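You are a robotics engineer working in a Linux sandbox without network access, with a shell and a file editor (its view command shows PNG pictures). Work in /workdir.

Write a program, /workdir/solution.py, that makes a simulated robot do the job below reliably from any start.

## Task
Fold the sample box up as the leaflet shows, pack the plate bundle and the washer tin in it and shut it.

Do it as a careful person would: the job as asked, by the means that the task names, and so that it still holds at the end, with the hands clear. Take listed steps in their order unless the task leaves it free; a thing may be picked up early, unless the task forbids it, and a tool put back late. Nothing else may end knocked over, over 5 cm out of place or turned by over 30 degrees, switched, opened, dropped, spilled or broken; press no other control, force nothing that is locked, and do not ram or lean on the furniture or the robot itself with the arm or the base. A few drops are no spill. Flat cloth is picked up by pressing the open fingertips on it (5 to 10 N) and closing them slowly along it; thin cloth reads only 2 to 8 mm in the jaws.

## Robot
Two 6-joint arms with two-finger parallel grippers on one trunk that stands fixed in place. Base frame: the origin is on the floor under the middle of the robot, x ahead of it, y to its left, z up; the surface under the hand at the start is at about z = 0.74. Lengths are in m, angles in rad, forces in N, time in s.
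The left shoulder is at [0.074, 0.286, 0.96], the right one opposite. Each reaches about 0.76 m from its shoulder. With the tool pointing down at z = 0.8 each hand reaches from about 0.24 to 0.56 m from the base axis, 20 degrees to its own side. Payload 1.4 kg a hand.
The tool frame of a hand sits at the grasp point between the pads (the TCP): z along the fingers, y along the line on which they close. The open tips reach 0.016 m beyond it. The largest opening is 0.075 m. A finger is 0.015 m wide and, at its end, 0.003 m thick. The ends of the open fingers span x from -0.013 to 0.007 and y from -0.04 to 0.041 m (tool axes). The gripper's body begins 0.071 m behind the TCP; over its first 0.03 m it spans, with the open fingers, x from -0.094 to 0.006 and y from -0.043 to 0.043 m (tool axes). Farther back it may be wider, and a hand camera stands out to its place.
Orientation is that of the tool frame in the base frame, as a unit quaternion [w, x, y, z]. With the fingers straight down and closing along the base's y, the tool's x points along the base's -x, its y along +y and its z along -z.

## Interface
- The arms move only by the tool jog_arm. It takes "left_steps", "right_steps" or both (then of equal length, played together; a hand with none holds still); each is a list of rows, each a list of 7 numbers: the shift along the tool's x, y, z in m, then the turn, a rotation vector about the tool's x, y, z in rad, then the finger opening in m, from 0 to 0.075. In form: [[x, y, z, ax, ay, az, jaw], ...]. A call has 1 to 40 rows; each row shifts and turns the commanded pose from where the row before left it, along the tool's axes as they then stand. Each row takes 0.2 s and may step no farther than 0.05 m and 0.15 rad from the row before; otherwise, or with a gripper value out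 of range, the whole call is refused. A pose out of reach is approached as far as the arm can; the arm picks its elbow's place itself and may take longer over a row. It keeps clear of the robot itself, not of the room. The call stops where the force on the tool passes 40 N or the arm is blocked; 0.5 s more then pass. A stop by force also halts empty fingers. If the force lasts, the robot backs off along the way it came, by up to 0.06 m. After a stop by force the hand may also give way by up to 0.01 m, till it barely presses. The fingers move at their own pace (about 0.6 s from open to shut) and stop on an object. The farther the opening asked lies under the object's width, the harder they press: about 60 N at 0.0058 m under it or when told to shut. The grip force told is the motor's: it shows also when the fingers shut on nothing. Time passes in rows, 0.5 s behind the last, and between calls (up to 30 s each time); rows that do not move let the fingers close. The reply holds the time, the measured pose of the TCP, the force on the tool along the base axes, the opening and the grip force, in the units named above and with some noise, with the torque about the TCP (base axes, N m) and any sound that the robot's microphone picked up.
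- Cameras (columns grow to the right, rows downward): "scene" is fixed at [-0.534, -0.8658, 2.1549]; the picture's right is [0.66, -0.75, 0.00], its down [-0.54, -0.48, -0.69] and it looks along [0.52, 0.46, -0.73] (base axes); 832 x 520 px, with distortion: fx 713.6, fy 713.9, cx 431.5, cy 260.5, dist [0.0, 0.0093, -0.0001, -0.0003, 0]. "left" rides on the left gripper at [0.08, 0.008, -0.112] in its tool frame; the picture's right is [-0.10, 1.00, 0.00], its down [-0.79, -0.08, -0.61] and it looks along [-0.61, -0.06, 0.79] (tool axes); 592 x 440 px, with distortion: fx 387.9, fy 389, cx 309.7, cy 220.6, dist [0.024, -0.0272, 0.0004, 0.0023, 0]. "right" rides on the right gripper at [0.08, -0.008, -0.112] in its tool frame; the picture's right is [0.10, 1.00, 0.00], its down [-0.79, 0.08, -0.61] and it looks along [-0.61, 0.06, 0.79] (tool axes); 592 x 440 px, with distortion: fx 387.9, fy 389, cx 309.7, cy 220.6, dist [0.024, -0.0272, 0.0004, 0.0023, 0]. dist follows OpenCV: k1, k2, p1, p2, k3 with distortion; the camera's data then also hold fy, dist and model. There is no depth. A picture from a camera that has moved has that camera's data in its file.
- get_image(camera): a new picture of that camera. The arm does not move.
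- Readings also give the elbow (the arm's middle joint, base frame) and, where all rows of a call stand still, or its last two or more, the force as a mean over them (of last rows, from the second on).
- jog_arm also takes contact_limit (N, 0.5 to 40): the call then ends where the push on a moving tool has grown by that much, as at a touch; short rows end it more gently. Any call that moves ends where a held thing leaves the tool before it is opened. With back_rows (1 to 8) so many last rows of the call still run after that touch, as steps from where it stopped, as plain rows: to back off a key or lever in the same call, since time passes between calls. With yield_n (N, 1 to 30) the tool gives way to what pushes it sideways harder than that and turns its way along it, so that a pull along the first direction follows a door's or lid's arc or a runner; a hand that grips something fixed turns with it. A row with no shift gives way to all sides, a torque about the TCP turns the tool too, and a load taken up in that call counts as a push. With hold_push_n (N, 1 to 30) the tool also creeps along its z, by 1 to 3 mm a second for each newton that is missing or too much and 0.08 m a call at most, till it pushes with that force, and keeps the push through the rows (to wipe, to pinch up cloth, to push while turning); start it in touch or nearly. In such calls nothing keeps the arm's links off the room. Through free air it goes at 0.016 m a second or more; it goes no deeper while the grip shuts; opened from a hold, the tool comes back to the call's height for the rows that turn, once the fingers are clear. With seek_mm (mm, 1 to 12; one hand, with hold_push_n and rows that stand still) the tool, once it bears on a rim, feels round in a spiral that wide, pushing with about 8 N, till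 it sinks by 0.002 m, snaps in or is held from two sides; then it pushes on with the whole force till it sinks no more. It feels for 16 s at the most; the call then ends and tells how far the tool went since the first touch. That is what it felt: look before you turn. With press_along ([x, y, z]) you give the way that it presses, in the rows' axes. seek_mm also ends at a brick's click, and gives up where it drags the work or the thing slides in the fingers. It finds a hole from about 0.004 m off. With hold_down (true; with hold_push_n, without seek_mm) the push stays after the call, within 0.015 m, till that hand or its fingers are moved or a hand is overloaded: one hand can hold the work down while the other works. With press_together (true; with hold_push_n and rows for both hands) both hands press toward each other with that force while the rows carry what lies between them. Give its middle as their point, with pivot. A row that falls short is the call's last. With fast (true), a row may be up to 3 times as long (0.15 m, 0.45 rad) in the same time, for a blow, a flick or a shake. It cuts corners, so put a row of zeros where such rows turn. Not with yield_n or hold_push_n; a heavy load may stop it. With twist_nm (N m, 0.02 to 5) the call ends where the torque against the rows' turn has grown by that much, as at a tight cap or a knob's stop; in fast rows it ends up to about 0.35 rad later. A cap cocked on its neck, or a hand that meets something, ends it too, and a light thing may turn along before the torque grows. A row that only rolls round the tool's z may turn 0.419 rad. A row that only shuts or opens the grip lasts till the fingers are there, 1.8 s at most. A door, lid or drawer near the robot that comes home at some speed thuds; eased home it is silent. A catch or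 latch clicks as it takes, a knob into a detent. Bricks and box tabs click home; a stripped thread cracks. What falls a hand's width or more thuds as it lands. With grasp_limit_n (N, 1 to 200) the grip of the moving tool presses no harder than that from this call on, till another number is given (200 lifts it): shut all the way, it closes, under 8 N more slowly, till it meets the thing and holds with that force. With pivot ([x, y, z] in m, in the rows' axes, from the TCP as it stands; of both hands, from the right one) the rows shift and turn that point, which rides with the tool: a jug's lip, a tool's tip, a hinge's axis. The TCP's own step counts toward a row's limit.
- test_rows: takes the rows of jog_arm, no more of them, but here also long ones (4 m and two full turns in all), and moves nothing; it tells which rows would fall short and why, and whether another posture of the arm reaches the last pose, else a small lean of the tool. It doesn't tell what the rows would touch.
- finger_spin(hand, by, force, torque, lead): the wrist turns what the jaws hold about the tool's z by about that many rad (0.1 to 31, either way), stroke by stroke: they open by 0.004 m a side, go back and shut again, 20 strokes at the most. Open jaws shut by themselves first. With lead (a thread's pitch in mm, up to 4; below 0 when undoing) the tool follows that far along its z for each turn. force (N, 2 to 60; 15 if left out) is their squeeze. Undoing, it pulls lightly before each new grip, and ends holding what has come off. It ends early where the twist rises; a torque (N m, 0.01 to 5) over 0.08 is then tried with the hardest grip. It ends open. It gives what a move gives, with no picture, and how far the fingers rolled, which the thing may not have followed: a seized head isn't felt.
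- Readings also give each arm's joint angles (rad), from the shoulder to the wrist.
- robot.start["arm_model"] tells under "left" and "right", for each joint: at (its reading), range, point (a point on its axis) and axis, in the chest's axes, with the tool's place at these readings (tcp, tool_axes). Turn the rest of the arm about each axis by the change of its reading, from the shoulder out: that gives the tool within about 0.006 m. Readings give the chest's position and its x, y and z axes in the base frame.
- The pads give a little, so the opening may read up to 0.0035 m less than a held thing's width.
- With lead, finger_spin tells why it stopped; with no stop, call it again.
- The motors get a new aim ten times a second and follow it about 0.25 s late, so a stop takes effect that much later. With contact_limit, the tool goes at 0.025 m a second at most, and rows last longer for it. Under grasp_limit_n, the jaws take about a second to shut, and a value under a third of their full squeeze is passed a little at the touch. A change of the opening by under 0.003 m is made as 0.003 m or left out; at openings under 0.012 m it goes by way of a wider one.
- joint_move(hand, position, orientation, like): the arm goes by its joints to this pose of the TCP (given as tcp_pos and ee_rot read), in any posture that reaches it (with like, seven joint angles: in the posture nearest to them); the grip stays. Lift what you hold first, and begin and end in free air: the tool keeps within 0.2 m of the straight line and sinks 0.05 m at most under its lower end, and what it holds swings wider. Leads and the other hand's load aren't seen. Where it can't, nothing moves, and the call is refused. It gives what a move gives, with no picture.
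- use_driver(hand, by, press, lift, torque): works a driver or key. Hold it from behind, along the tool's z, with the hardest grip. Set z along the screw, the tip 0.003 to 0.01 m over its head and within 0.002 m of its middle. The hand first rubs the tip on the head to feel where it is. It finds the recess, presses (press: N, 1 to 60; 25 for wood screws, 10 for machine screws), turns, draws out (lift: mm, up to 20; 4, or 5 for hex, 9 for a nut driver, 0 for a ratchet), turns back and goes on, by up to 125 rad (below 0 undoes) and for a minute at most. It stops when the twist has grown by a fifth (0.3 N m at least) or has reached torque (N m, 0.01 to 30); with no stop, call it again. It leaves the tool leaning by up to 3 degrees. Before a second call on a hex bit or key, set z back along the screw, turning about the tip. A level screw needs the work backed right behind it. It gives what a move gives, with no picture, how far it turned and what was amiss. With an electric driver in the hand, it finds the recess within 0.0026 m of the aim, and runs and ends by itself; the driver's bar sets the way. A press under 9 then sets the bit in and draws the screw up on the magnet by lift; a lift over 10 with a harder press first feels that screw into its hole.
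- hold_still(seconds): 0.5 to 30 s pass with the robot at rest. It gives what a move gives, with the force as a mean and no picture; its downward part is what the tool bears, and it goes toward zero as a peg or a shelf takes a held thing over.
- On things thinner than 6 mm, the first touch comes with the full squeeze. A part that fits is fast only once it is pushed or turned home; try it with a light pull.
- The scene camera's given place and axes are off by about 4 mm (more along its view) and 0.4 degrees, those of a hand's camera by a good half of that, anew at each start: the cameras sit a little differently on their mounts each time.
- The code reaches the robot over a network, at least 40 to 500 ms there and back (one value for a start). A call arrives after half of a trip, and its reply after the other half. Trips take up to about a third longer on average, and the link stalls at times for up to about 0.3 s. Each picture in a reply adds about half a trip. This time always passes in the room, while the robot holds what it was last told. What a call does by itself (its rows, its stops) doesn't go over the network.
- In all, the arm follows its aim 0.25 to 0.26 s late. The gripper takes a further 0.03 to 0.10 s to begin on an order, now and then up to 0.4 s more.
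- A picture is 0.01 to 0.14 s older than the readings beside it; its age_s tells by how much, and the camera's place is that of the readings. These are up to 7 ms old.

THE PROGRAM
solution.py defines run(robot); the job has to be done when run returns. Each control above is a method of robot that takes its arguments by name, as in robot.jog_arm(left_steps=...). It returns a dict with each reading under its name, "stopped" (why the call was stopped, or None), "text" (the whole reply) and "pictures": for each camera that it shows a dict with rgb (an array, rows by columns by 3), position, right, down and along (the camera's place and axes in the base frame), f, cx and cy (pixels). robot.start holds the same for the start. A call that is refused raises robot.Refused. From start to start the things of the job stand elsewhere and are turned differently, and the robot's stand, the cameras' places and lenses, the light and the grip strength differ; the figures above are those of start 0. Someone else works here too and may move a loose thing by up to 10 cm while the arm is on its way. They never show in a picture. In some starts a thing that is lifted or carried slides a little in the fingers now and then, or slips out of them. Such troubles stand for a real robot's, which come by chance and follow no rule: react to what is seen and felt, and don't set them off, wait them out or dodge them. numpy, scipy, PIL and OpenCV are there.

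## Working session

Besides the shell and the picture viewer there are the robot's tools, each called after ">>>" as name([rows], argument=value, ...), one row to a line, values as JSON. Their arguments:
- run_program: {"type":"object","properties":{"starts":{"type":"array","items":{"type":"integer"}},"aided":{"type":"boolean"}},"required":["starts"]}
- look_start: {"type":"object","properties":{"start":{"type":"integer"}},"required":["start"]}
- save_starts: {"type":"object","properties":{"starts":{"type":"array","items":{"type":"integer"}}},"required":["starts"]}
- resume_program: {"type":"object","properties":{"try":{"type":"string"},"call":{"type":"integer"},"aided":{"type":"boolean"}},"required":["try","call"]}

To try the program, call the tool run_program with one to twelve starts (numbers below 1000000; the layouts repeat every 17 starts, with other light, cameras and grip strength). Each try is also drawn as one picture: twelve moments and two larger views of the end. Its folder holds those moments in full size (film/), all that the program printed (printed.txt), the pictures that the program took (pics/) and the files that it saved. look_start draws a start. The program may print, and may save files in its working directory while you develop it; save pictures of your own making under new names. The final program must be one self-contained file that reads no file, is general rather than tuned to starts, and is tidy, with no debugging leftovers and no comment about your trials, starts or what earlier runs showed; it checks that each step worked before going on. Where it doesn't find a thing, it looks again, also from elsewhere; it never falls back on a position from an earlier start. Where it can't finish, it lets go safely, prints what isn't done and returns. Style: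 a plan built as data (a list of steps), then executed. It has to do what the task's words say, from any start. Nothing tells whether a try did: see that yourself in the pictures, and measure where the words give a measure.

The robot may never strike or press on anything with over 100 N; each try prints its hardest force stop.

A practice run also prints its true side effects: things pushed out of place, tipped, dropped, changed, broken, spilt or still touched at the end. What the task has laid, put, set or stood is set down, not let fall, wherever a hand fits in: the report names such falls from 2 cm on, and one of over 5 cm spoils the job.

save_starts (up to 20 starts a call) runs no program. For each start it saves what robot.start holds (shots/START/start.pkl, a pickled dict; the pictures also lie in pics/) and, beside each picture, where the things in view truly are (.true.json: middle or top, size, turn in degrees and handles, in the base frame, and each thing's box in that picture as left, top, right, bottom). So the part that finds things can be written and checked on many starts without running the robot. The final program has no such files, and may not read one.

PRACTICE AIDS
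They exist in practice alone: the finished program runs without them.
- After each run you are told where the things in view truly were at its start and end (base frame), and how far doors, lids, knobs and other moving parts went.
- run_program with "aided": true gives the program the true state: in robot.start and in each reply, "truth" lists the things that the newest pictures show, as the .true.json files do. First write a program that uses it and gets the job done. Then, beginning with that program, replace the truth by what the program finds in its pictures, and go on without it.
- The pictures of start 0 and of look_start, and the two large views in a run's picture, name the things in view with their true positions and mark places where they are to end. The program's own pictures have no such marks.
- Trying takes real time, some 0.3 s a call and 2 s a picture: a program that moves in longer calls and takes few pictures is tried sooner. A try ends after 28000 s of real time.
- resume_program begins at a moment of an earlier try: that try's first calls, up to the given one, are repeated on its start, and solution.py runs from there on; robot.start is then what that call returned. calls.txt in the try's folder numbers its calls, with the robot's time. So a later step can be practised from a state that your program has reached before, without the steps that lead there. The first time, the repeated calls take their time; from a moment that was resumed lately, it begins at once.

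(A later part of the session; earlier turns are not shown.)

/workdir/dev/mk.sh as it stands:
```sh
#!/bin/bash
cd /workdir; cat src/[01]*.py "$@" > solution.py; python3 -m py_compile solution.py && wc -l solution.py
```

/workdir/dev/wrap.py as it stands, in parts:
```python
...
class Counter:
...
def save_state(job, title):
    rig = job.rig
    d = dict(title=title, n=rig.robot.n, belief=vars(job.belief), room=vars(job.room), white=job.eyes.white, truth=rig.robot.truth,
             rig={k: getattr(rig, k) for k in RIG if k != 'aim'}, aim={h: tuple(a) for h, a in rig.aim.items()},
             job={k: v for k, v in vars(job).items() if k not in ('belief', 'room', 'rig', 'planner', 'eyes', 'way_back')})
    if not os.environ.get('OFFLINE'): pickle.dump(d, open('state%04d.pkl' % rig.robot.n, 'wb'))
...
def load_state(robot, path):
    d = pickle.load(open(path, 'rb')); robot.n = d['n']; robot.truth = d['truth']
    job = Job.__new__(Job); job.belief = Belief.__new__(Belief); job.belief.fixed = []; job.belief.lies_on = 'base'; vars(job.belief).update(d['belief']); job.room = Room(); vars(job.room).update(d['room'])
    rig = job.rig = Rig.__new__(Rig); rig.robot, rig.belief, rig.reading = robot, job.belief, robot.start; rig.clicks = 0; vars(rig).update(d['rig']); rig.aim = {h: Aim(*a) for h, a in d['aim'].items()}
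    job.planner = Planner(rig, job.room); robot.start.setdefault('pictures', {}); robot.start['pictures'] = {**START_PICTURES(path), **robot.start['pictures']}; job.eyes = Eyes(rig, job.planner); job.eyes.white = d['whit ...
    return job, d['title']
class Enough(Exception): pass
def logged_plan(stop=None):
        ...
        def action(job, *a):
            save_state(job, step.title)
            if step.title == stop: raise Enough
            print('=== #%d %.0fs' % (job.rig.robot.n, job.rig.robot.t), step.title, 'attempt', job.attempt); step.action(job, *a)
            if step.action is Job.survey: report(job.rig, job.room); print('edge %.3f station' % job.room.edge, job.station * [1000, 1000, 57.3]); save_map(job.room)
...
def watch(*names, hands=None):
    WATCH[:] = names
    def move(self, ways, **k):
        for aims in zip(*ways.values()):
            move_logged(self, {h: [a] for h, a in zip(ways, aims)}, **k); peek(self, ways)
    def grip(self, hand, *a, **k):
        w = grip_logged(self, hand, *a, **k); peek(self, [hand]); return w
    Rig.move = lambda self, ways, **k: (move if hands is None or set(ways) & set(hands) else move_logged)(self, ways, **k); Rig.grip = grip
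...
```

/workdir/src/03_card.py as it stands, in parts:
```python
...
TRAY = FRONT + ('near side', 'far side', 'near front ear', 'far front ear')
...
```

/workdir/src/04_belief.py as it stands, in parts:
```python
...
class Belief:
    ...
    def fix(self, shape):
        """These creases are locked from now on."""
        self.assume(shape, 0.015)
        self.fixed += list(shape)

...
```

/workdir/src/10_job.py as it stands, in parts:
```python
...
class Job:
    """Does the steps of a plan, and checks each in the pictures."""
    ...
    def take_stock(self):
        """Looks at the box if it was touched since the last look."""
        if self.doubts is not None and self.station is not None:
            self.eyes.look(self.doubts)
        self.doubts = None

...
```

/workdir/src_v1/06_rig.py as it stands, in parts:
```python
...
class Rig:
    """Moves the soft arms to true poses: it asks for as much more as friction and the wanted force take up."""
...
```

```bash
cd /workdir; cat > dev/x.py <<'E'
def run(robot):
    robot = Counter(robot); job, _ = load_state(robot, '/workdir/runs/074_start5/state0270.pkl'); plan = logged_plan()
    job.belief.fix(dict.fromkeys(TRAY, 90))
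    step = [s for s in plan if s.title == 'fold the back wall'][0]
    watch('back wall', 'lid', 'near side', hands=['left', 'right'])
    _follow = Job.follow
    step.action(job, *step.arguments)
    Rig.move = move_logged
    job.take_stock(); save_state(job, 'crack the far wing')
E
dev/mk.sh dev/wrap.py dev/x.py; sed -n 139,172p runs/074_start5/log.txt | cut -c1-200; sed -n 297,323p runs/074_start5/log.txt | cut -c1-200
```

```text
2244 solution.py
=== #116 284s stand the near side up attempt 0
    plan cost 0.3 option 0 of 3 {'l': ([0.0, 0.64, -0.76], [0.0, -0.76, -0.64]), 'r': ([-0.0, 0.0, -1.0], [1.0, -0.01, -0.0])} at [404.9  86.7] 0.4s
    fit #118 l 93/104 [-0.5  0.8 -0.5] 0.1s
    fit #119 r 28/37 [-0.1  1.1  0. ] 0.1s
      #120 r aim [20. 60.  3.] miss [ 0.3  0.8 -0. ] F [ 1.6  1.6 22.5] w49.8
      #121 l aim [150.4 -30.    1.3] miss [0.7 0.9 2. ] F [0.5 0.2 0.8] w45.0
      #122 l aim [ 55.1 -30.   33.1] miss [ 1.7  0.  -1.3] F [2.3 1.1 9.6] w19.8
      #124 l aim [ 68.4 -30.  103.1] miss [-0.   2.   1.8] F [ 1.3 -0.2 -0.4] w23.7
      #125 r aim [20. 60. 73.] miss [-1.9 -0.8 -0.7] F [-1.9 -1.5  0. ] w50.1
    fit #128 l 138/182 [-0.1 -0.6  0.5] 0.1s
    fit #129 r 114/153 [0.7 0.5 0.4] 0.1s
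  #129 325s cpu22  box [405.   87.5 180. ] err [-8.1  0.5  0.4] tilt 0
      ns -40(82!!) nw 12(13) nfe 14(-1!!) nbe 6(-1!!) fs 85(84)
=== #129 325s crack the near side attempt 0
    plan cost 0.2 option 0 of 24 {'l': ([0.0, 0.3, -0.96], [0.0, 0.96, 0.3]), 'r': ([-0.14, 0.14, -0.98], [-0.69, 0.7, 0.2])} at [405.   87.5] 0.3s
    fit #132 l 24/35 [-0.1  0.7 -0.2] 0.0s
    fit #133 r 18/58 [0. 0. 0.] 0.0s
crack the near side: the box is not where it was
      #136 r aim [110.2  27.1 102.9] miss [ 0.1  0.8 -2. ] F [0.3 1.3 0. ] w30.0
    fit #139 l 135/166 [-0.2 -0.1  0.8] 0.1s
    fit #140 r 74/114 [3.2 1.4 1.6] 0.1s
  #140 349s cpu24  box [405.8  88.4 180.1] err [-7.2  1.5  0.5] tilt 0
      ns -50(82!!) nw 13(13) nfe 13(-1!!) nbe 6(-1!!) fs 86(84)
=== #140 349s crack the near side attempt 1
    plan cost 0.1 option 3 of 24 {'l': ([0.0, 0.3, -0.96], [0.0, 0.96, 0.3]), 'r': ([-0.14, 0.14, -0.98], [-0.69, 0.7, 0.2])} at [405.8  88.4] 1.3s
    fit #143 l 23/34 [-1.   0.2  0.1] 0.0s
    fit #144 r 18/64 [0. 0. 0.] 0.0s
crack the near side: the box is not where it was
      #147 r aim [110.2  27.8 105. ] miss [ 0.  -0.2 -0.7] F [-0.6 -0.6  0.2] w30.0
    fit #150 l 138/171 [-1.  -0.4  0.4] 0.1s
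    fit #151 r 72/113 [2.5 0.9 0.5] 0.0s
  #151 372s cpu27  box [405.4  88.2 180.1] err [-7.6  1.3  0.6] tilt 0
      ns -50(82!!) nw 12(13) nfe 13(-1!!) nbe 7(-1!!) fs 85(84)
=== #151 372s crack the near side attempt 2
=== #270 691s crack the far wing attempt 0
    plan cost 1.9 option 4 of 16 {'l': ([0.0, 0.64, -0.76], [0.0, -0.76, -0.64]), 'r': ([0.0, -0.0, -1.0], [-0.26, 0.97, -0.0])} at [403.4  86. ] 1.4s
    fit #272 l 75/83 [1.  1.2 0.2] 0.1s
    fit #273 r 29/55 [0. 0. 0.] 0.0s
      #274 r aim [-103.2  193.     3. ] miss [ 0.6 -1.5 -0. ] F [-2.  -0.8 21. ] w30.0
      #275 l aim [ 30.9  35.2 131.7] miss [-0.9 -2.5  0.5] F [ 3.6 -2.2 -0.8] w2.1
      #277 l aim [ 64.   35.5 130.3] miss [ 1.  -0.4  2.5] F [-0.2  0.2 -0.5] w39.9
      #278 r aim [-103.2  193.    73. ] miss [ 1.2  0.2 -1.3] F [1.9 1.4 0. ] w30.0
    fit #280 r 99/115 [ 1.6 -2.7 -0.4] 0.1s
    fit #281 l 123/175 [-0.4  1.9 -0.3] 0.1s
  #281 726s cpu61  box [405.5  85.1 179.9] err [-6.5  0.2  0.5] tilt 0
      fw 89(90) wt 90(90) iw 90(89) ns 90(91) nw 15(13~) nfe 90(90) nbe 88(89) fs 89(89) fw 9(9) ffe 90(90~) fbe 84(84)
=== #281 726s fold the far wing attempt 0
    plan cost 0.3 option 2 of 3 {'r': ([-0.06, -0.56, -0.83], [0.08, 0.82, -0.56]), 'l': ([-0.0, -0.0, -1.0], [0.72, 0.7, -0.0])} at [405.5  85.1] 1.3s
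    fit #283 r 53/79 [-1.  -0.2 -0.3] 0.0s
    fit #284 l 54/63 [-0.8  1.5 -0.4] 0.0s
      #285 l aim [  0. 110.   3.] miss [ 3.4  0.5 -0.5] F [ 0.1  1.  21.5] w49.8
      #286 r aim [-139.5  232.9    1.1] miss [2.1 0.3 0.3] F [1.2 0.  3.7] w45.0
      #287 r aim [-49.  232.9  12.5] miss [ 7.1  1.6 -2.4] F [0.8 1.3 7.2] w20.1
      #289 r aim [-57.6 232.7  87.8] miss [ 0.6 -0.4  0.8] F [ 0.3 -0.3 -1.3] w20.1
      #290 l aim [  0. 110.  73.] miss [-1.3 -0.   0.1] F [-1.4  1.5 -0.9] w50.1
    fit #292 r 89/124 [-1.8  1.2  0.4] 0.1s
    fit #293 l 117/170 [ 0.7 -0.4 -0.3] 0.1s
  #293 761s cpu63  box [404.5  86.5 179.6] err [-7.4  1.2  0.4] tilt 0
      fw 89(90) wt 90(90) iw 90(89) ns 90(91) nw 15(13) nfe 90(90) nbe 88(89) fs 90(89~) fw 103(103) ffe 90(90~) fbe 84(84)
=== #293 761s fold the near wing attempt 0
    plan cost 0.2 option 2 of 3 {'r': ([0.03, -0.29, -0.96], [0.1, -0.95, 0.3]), 'l': ([-0.1, 0.03, -1.0], [0.96, -0.27, -0.1])} at [404.5  86.5] 1.5s
```

>>> resume_program(try="074_start5", call=270, aided=true)

```text
start 5: the program crashed; ended at 744 s after 43 calls; force stops 0; side effects: none; picture: runs/075_start5/film.png
truly, at the start (base frame, m): sample box middle [0.5, 0.2, 0.741], turned 161.0 degrees; plate bundle middle [0.408, -0.218, 0.748], turned 44.0 degrees; sample box inside top [0.499, 0.198, 0.743], turned 161.0 degrees; washer tin middle [0.5, -0.203, 0.748], turned -92.0 degrees; sample box right back ear middle [0.357, 0.135, 0.741], turned to 0.0 degrees (shut 90.0, open 0.0); sample box right side middle [0.392, 0.236, 0.741], turned to -0.0 degrees (shut 90.0, open 0.0); sample box back wall middle [0.465, 0.096, 0.741], turned to -0.0 degrees (shut 90.0, open 0.0); sample box right lid wing middle [0.332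, 0.028, 0.741], turned to 0.0 degrees (shut 90.0, open 0.0); sample box right front ear middle [0.427, 0.338, 0.741], turned to -0.0 degrees (shut 90.0, open 0.0); sample box lid middle [0.431, -0.002, 0.741], turned to 0.0 degrees (shut 90.0, open 0.0); sample box front wall middle [0.535, 0.303, 0.741], turned to -0.0 degrees (shut 90.0, open 0.0); sample box left back ear middle [0.573, 0.061, 0.741], turned to 0.0 degrees (shut 90.0, open 0.0); sample box wall top middle [0.545, 0.332, 0.741], turned to -0.0 degrees (shut 90.0, open 0.0); sample box left side middle [0.608, 0.163, 0.741], turned to -0.0 degrees (shut 90.0, open 0.0); ear defenders middle [0.1, -0.8, 1.001], turned 170.0 degrees; sample box inner wall middle [0.555, 0.361, 0.741], turned to 0.0 degrees (shut 90.0, open 0.0)
truly, at the end (base frame, m): sample box middle [0.412, 0.084, 0.741], turned 179.0 degrees; plate bundle middle [0.409, -0.347, 0.748], turned 43.0 degrees; sample box inside top [0.412, 0.082, 0.743], turned 179.0 degrees; sample box right side middle [0.326, 0.085, 0.769], turned to 90.2 degrees (shut 90.0, open 0.0); sample box right back ear middle [0.354, 0.005, 0.769], turned to 87.8 degrees (shut 90.0, open 0.0); sample box right lid wing middle [0.307, -0.108, 0.818], turned to 13.1 degrees (shut 90.0, open 0.0); sample box wall top middle [0.413, 0.162, 0.797], turned to 90.4 degrees (shut 90.0, open 0.0); sample box back wall middle [0.411, -0.021, 0.756], turned to 32.4 degrees (shut 90.0, open 0.0); sample box inner wall middle [0.413, 0.159, 0.769], turned to 88.9 degrees (shut 90.0, open 0.0); sample box front wall middle [0.413, 0.166, 0.769], turned to 89.5 degrees (shut 90.0, open 0.0); sample box lid middle [0.41, -0.109, 0.812], turned to -0.3 degrees (shut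 90.0, open 0.0); sample box left back ear middle [0.469, 0.002, 0.769], turned to 84.4 degrees (shut 90.0, open 0.0); sample box left side middle [0.499, 0.083, 0.769], turned to 89.3 degrees (shut 90.0, open 0.0); sample box lid flap middle [0.408, -0.193, 0.865], turned to 0.3 degrees (shut 90.0, open 0.0); sample box left lid wing middle [0.513, -0.113, 0.814], turned to 1.0 degrees (shut 90.0, open 0.0); folded work shirt middle [0.489, 0.596, 0.769], turned -89.0 degrees
truly, parts that move: sample box right back ear turns from 90 (shut) to 0 (open) degrees: 0 at the start, -25.8 to 158 on the way, 87.8 at the end; sample box right side turns from 90 (shut) to 0 (open) degrees: -0 at the start, -0.1 to 145.6 on the way, 90.2 at the end; sample box back wall turns from 90 (shut) to 0 (open) degrees: -0 at the start, -1.9 to 77 on the way, 32.4 at the end; sample box right lid wing turns from 90 (shut) to 0 (open) degrees: 0 at the start, 0 to 27.7 on the way, 13.1 at the end; sample box right front ear turns from 90 (shut) to 0 (open) degrees: -0 at the start, -25.8 to 156.7 on the way, 89.6 at the end; sample box lid turns from 90 (shut) to 0 (open) degrees: 0 at the start, -0.7 to 10 on the way, -0.3 at the end; sample box front wall turns from 90 (shut) to 0 (open) degrees: -0 at the start, -0.1 to 90.5 on the way, 89.5 at the end; sample box left back ear turns from 90 (shut) to 0 (open) degrees: 0 at the start, -13.8 to 151.2 on the way, 84.4 at the end
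Traceback (most recent call last):
  File "solution.py", line 2244, in run
    job.take_stock(); save_state(job, 'crack the far wing')
    ~~~~~~~~~~~~~~^^
  File "solution.py", line 2160, in stock_logged
    try: _stock(self)
         ~~~~~~^^^^^^
  File "solution.py", line 1963, in take_stock
    self.eyes.look(self.doubts)
    ~~~~~~~~~~~~~~^^^^^^^^^^^^^
  File "solution.py", line 1359, in look
    raise Failure('the box is not to be made out')
<run_path>.Failure: the box is not to be made out
```

```bash
cd /workdir; cut -c1-170 runs/075_start5/log.txt; ls runs/075_start5/pics | tail -12 | tr '\n' ' '
```

```text
=== #270 0s fold the back wall attempt 0
    plan cost 3.4 option 7 of 16 {'l': ([0.0, 0.35, -0.94], [0.0, -0.94, -0.35])} at [403.4  86. ] 1.3s
    fit #272 l 53/57 [0.5 1.3 0. ] 0.1s
      #273 l aim [86.5 30.  98.5] miss [ 1.9 -0.9  0.8] F [-0.3  0.7 -0.3] w39.9
        ~#274  bw 0 lid -0 ns 90 tilt 0
      #275 l aim [86.5 30.  31.5] miss [2.6 0.2 0.7] F [-0.1  0.3  1.4] w39.9
        ~#276  bw 0 lid -0 ns 90 tilt 0
      #277 l aim [86.5 30.  31.5] miss [ 3.  -0.5 -0.3] F [-0.  -0.5  0.1] w2.1
        ~#278  bw 0 lid -0 ns 90 tilt 0
      #279 l aim [86.5 30.  31.5] miss [ 3.  -0.5 -0.3] F [-0.3 -0.9  0.1] w2.1
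        ~#280  bw 0 lid -0 ns 90 tilt 0
      #281 l aim [86.5 39.5 44. ] miss [1.3 0.7 3.7] F [-0.7 -1.4  0.5] w2.1
        ~#282  bw 12 lid 3 ns 90 tilt 15
      #283 l aim [86.5 52.1 53.4] miss [0.7 1.5 3.4] F [-1.  -0.5  1.9] w2.1
        ~#284  bw 28 lid 2 ns 90 tilt 30
      #285 l aim [86.5 66.9 58.9] miss [0.5 2.2 2.9] F [-0.2 -2.3  3. ] w2.1
        ~#286  bw 46 lid 0 ns 90 tilt 46
      #287 l aim [86.5 82.8 60.7] miss [1.1 1.9 3.4] F [ 2.2 -1.6  3.4] w2.1
        ~#288  bw 62 lid -0 ns 90 tilt 62
      #289 l aim [86.5 98.6 60.4] miss [1.  2.3 2. ] F [ 1.8 -3.1  4.8] w2.1
        ~#290  bw 77 lid -0 ns 90 tilt 77
      #292 l aim [86.5 82.8 60.7] miss [-0.5  2.5  3.7] F [-2.3  1.7  3.1] w2.1
        ~#293  bw 62 lid -0 ns 90 tilt 62
      #294 l aim [86.5 65.4 58.6] miss [-0.5  1.9  3.5] F [-1.8  2.7  3.4] w2.1
        ~#295  bw 45 lid -0 ns 90 tilt 45
      #296 l aim [86.5 65.4 58.6] miss [0.  1.1 3. ] F [ 0.4  0.4 -0.2] w2.1
        ~#297  bw 45 lid -0 ns 90 tilt 45
      #298 l aim [86.5 65.4 58.6] miss [-0.1  0.8  2.8] F [ 0.   0.9 -0.3] w39.9
        ~#299  bw 32 lid -0 ns 90 tilt 0
      #300 l aim [86.5 65.4 58.6] miss [-0.1  0.8  2.8] F [-0.3 -0.7  0.4] w39.9
        ~#301  bw 32 lid -0 ns 90 tilt 0
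      #302 l aim [ 86.5 112.9 105.7] miss [-0.   0.8  0.2] F [ 0.2 -1.  -0.4] w39.9
        ~#303  bw 32 lid -0 ns 90 tilt 0
  #313 743s cpu5  back wall [477.5 288.6 167.6] err [ 65.1 181.5 -11.9] tilt 0
      bw 50(32!!) nw 14(13) nbe 88(88) fbe 84(84)
354_right.json 354_right.png 355_left.json 355_left.png 357_right.json 357_right.png 358_left.json 358_left.png 360_right.json 360_right.png 361_left.json 361_left.png 
```

View /workdir/runs/075_start5/film.png

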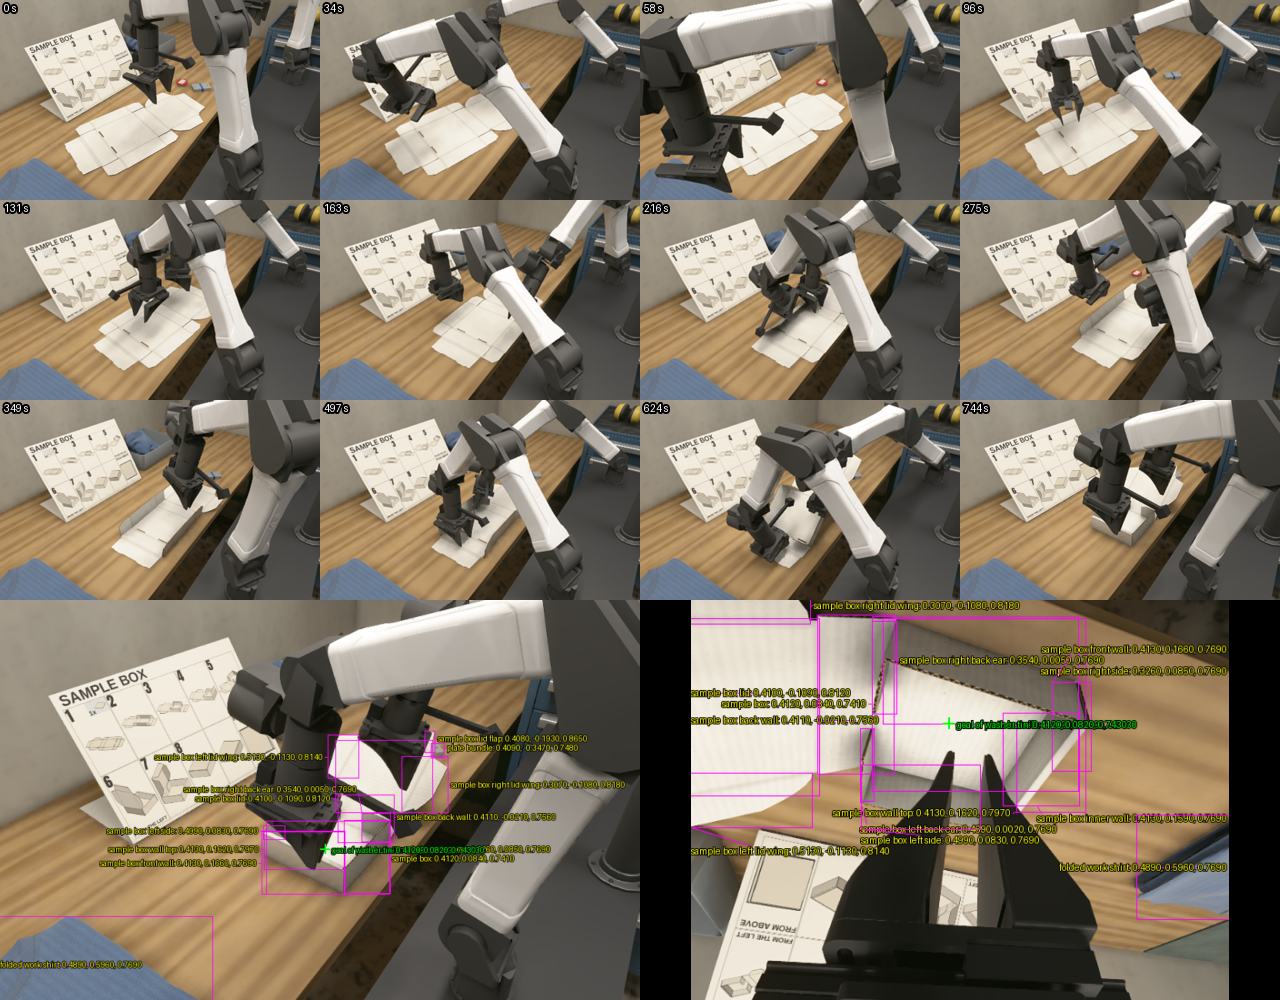

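```bash
cd /workdir; cat src/05_sight.py | sed -n 95,262p
```

```text
        for first in range(0, len(places), 2000):
            part = slice(first, first + 2000)
            for layer, points, weight in pattern:
                scores[part] += weight * pick(self.layers[layer], project(self.picture, apply(views[part], points))).sum(1)
        return scores


def best_place(sight, pattern, places):
    scores = sight.match(pattern, places)
    return scores.max(), places[scores.argmax()]


def around(place, reach, step, turn, turn_step):
    shifts = np.arange(-reach, reach + step / 2, step)
    return place + grid(shifts, shifts, np.arange(-turn, turn + turn_step / 2, turn_step))


# ---------------------------------------------------------------- seeing the fingers

FINGER_END = np.array([0.0057, 0.0021, TIP])


def finger_end(picture, near):
    """The pixel at which a finger ends, close to this one; None against a dark or broken background."""
    u, v = np.round(near).astype(int) - [20, 22]
    patch = cv2.resize(picture['rgb'][v:v + 44, u:u + 40, 0].astype(np.float32), None, fx=4, fy=4, interpolation=cv2.INTER_CUBIC)
    dark, light = np.percentile(patch[-24:], 10), np.percentile(patch[:120], 35)
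    count, labels, stats, _ = cv2.connectedComponentsWithStats((patch < (dark + light) / 2).astype(np.uint8))
    if light < dark + 45 or count < 2:
        return None
    blob = 1 + stats[1:, cv2.CC_STAT_AREA].argmax()
    top = stats[blob, cv2.CC_STAT_TOP]
    columns = np.nonzero(labels[top:top + 10] == blob)[1]
    if not 8 < top < 150 or not 12 < np.ptp(columns) < 48:
        return None
    return (np.array([columns.mean(), top]) - 1.5) / 4 + [u, v]


def learn_finger_ends(belief, hand, picture, jaw):
    """Fixes the camera's mount by where it sees the open fingers."""
    for side in (1, -1):
        def predicted(x):
            return project(picture, apply(inv(belief.lens(hand, x)), (FINGER_END + Y * jaw / 2) * [1, side, 1]))
        near, J = slope(predicted, belief.x)
        found = finger_end(picture, near)
        if found is not None and (found - near) @ np.linalg.solve(J @ belief.P @ J.T + np.eye(2), found - near) < 20:
            belief.learn(lambda x: predicted(x) - found, np.eye(2))


# ---------------------------------------------------------------- seeing the box

Edges = namedtuple('Edges', 'pixels normals shown lone')
Fit = namedtuple('Fit', 'view creases information found shown')


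def edge_points(view, shape):
    """The outline points on the faces that a camera sees, and the ways out and along there, in its frame."""
    poses = view[..., None, :, :] @ stacked_poses(shape)
    R, p = poses[..., :3, :3][..., EDGE_OWNER, :, :], poses[..., :3, 3][..., EDGE_OWNER, :]
    points, out, along = ((R @ v[..., None])[..., 0] for v in (EDGE, EDGE_OUT, np.cross(EDGE_OUT, Z)))
    points, normal = points + p, R[..., 2]
    return points - CARD / 2 * normal * np.sign((normal * points).sum(-1, keepdims=True)), out, along, poses


def first_hits(poses, rays, skipped):
    """How deep each ray first meets a panel other than the one with its number in skipped."""
    depth = np.full(rays.shape[:-1], np.inf)
    for number in range(len(PANELS)):
        T = inv(poses[..., number, :, :])
        ways, eye = rays @ np.swapaxes(T[..., :3, :3], -1, -2), T[..., None, :3, 3]
        t = (CARD / 2 - eye[..., 2]) / np.where(np.abs(ways[..., 2]) < 1e-9, 1e-9, ways[..., 2])
        hit = (panel_at(eye + t[..., None] * ways) == number) & (t > 0) & (skipped != number)
        depth = np.where(hit, np.minimum(depth, t), depth)
    return depth


def box_edges(sight, view, shape):
    """Where the outline points should show as a step from card to something else: to the brown cut face or,
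    if lone, to what lies behind the box."""
    points, out, along, poses = edge_points(view, shape)
    pixels, f, depth = project(sight.picture, points), sight.picture['f'], np.maximum(points[..., 2], 1e-3)
    tangent = project(sight.picture, points + 0.001 * along) - pixels
    normals = unit(np.stack([tangent[..., 1], -tangent[..., 0]], -1))
    opening = ((project(sight.picture, points + 0.001 * out) - pixels) * normals).sum(-1)
    normals *= np.sign(opening)[..., None]
    rays, aside = points / depth[..., None], np.concatenate([normals, 0 * depth[..., None]], -1) / f
    inner, outer = (first_hits(poses, rays + k * aside, EDGE_OWNER) for k in (-2, 3))
    brown = EDGE_CUT & (-(out * unit(points)).sum(-1) * CARD * f / depth > 1.5)
    clear = (depth > 0.04) & (np.abs(opening) > 0.25) & (np.minimum(inner, outer) > depth - 0.002)
    return Edges(pixels, normals, clear & (brown | np.isinf(outer)) & pick(sight.free, pixels), clear & np.isinf(outer))


def telling_edges(sight, views, shape):
    """For each view and panel, how many edge points would show and would tell if its crease were bent a little more."""
    edges, (points, _, _, poses) = box_edges(sight, views, shape), edge_points(views, shape)
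    moved = project(sight.picture, points + 0.08 * EDGE_LEVER[:, None] * poses[..., :3, 2][..., EDGE_OWNER, :]) - edges.pixels
    return edges.shown * ramp(np.abs((moved * edges.normals).sum(-1)), -0.5, 2.5) @ OWNED


def steps_along(sight, edges, used, reach):
    """For the used edge points: how far out the strongest step away from card lies, and how strong it is."""
    s = np.arange(-reach - 1.5, reach + 1.51, 0.5)
    pixels = edges.pixels[used, None] + edges.normals[used, None] * s[:, None]
    profile, free = map_coordinates(sight.likeness, [pixels[..., 1], pixels[..., 0]], order=1, mode='nearest'), pick(sight.free, pixels)
    step, s = (profile[:, :-6] - profile[:, 6:]) * (free[:, :-6] & free[:, 6:]), s[3:-3]
    i, k = np.arange(len(step)), (step * (1 - 0.5 * np.abs(s) / reach)).argmax(1)
    k = np.clip(k, 1, len(s) - 2)
    a, b, c = step[i, k - 1], step[i, k], step[i, k + 1]
    return s[k] + 0.25 * np.clip((a - c) / np.minimum(a - 2 * b + c, -1e-6), -4, 4), b


def sure_edges(unsure):
    return ~np.isin(EDGE_OWNER, [number for number, name in enumerate(PANELS) if name in unsure])


def box_pattern(sight, view, apart, unsure=()):
    """Points just inside and just outside the box's outline as a camera sees it, for Sight.match."""
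    shape = sight.belief.shape
    lone = np.flatnonzero(box_edges(sight, view, shape).lone & sure_edges(unsure))[::3]
    points, out = (v[lone] for v in edge_points(view, shape)[:2])
    return [('plain', apply(inv(view), points + k * apart * out) * [sight.belief.sense, 1, 1], -k / max(len(lone), 1) / 2) for k in (-1, 1)]


def fit_box(sight, unsure=()):
    """Fits the camera's view of the box and the creases to the edges in a picture, leaving out the unsure panels."""
    belief = sight.belief
    view, creases, spread = sight.view(), belief.creases, belief.spread(sight.hand, sight.q)
    prior, change = np.linalg.inv(2 * spread), np.zeros(len(spread))
    doubt = np.sqrt(spread[0, 0] + spread[1, 1] + 0.04 * spread[5, 5])

    def state(d):
        return view @ small(d[..., :6]), dict(zip(CREASES, np.degrees(creases + d[..., 6:]).T), held=belief.lies_on)

    if doubt > 0.008:
        places = around(belief.x[:3], min(2.5 * doubt, 0.06), 0.005, min(2.5 * np.sqrt(spread[5, 5]), 0.2), 0.025)
        change[:6] = as_vector(inv(belief.box()) @ belief.box(best_place(sight, box_pattern(sight, view, 0.008, unsure), places)[1]))
    first = np.clip(2 * doubt * sight.picture['f'] / np.linalg.norm(view[:3, 3]), 8, 16)
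    for reach in (first, first, 6, 5, 3, 3):
        edges = box_edges(sight, *state(change))
        shown = edges.shown & sure_edges(unsure)
        misses, strength = steps_along(sight, edges, shown, reach)
        used, misses = np.flatnonzero(shown)[strength > 0.12], misses[strength > 0.12]
        if len(used) < 12:
            return None
        J = slope(lambda d: (project(sight.picture, edge_points(*state(d))[0][:, used]) * edges.normals[used]).sum(-1), change)[1]
        d = np.zeros(len(change))
        for scale in (reach, reach / 2, reach / 3, max(reach / 5, 1.0)):
            weights = np.where(EDGE_CUT[used], 1, 0.3) / (1 + ((misses - J @ d) / scale) ** 2) ** 2 / max(1, reach / 4) ** 2 / 2
            information = J.T @ (weights[:, None] * J)
            d = np.linalg.solve(information + prior, J.T @ (weights * misses) - prior @ change)
        change += d
    found = np.zeros(len(EDGE), bool)
    found[used] = np.abs(misses - J @ d) < 2
    return Fit(state(change)[0], creases + change[6:], information, found, shown)


def evidence(sight, view, shape):
    """How plainly each cut edge and bent crease should show in a picture, and how surely a step shows there."""
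    points, _, along, poses = edge_points(view, shape)
    pixels, depth = project(sight.picture, points), np.maximum(points[..., 2], 1e-3)
    tangent = project(sight.picture, points + 0.007 * along) - pixels
    direction = np.round(np.arctan2(-tangent[..., 0], tangent[..., 1]) * 8 / np.pi).astype(int) % 8
    bends = np.abs(np.stack(np.broadcast_arrays(*(shape[name] for name in CREASES)), -1))[..., EDGE_CREASE]
    clear = (depth > 0.04) & (first_hits(poses, points / depth[..., None], EDGE_OWNER) > depth - 0.004) & pick(sight.free, pixels)
    plainly = clear * np.where(EDGE_CUT, 1, 0.5 * ramp(bends, 20, 45)) * ramp(np.linalg.norm(tangent, axis=-1), 0, 8)
    return plainly, np.take_along_axis(pick(sight.steps, pixels), direction[..., None], -1)[..., 0]
```

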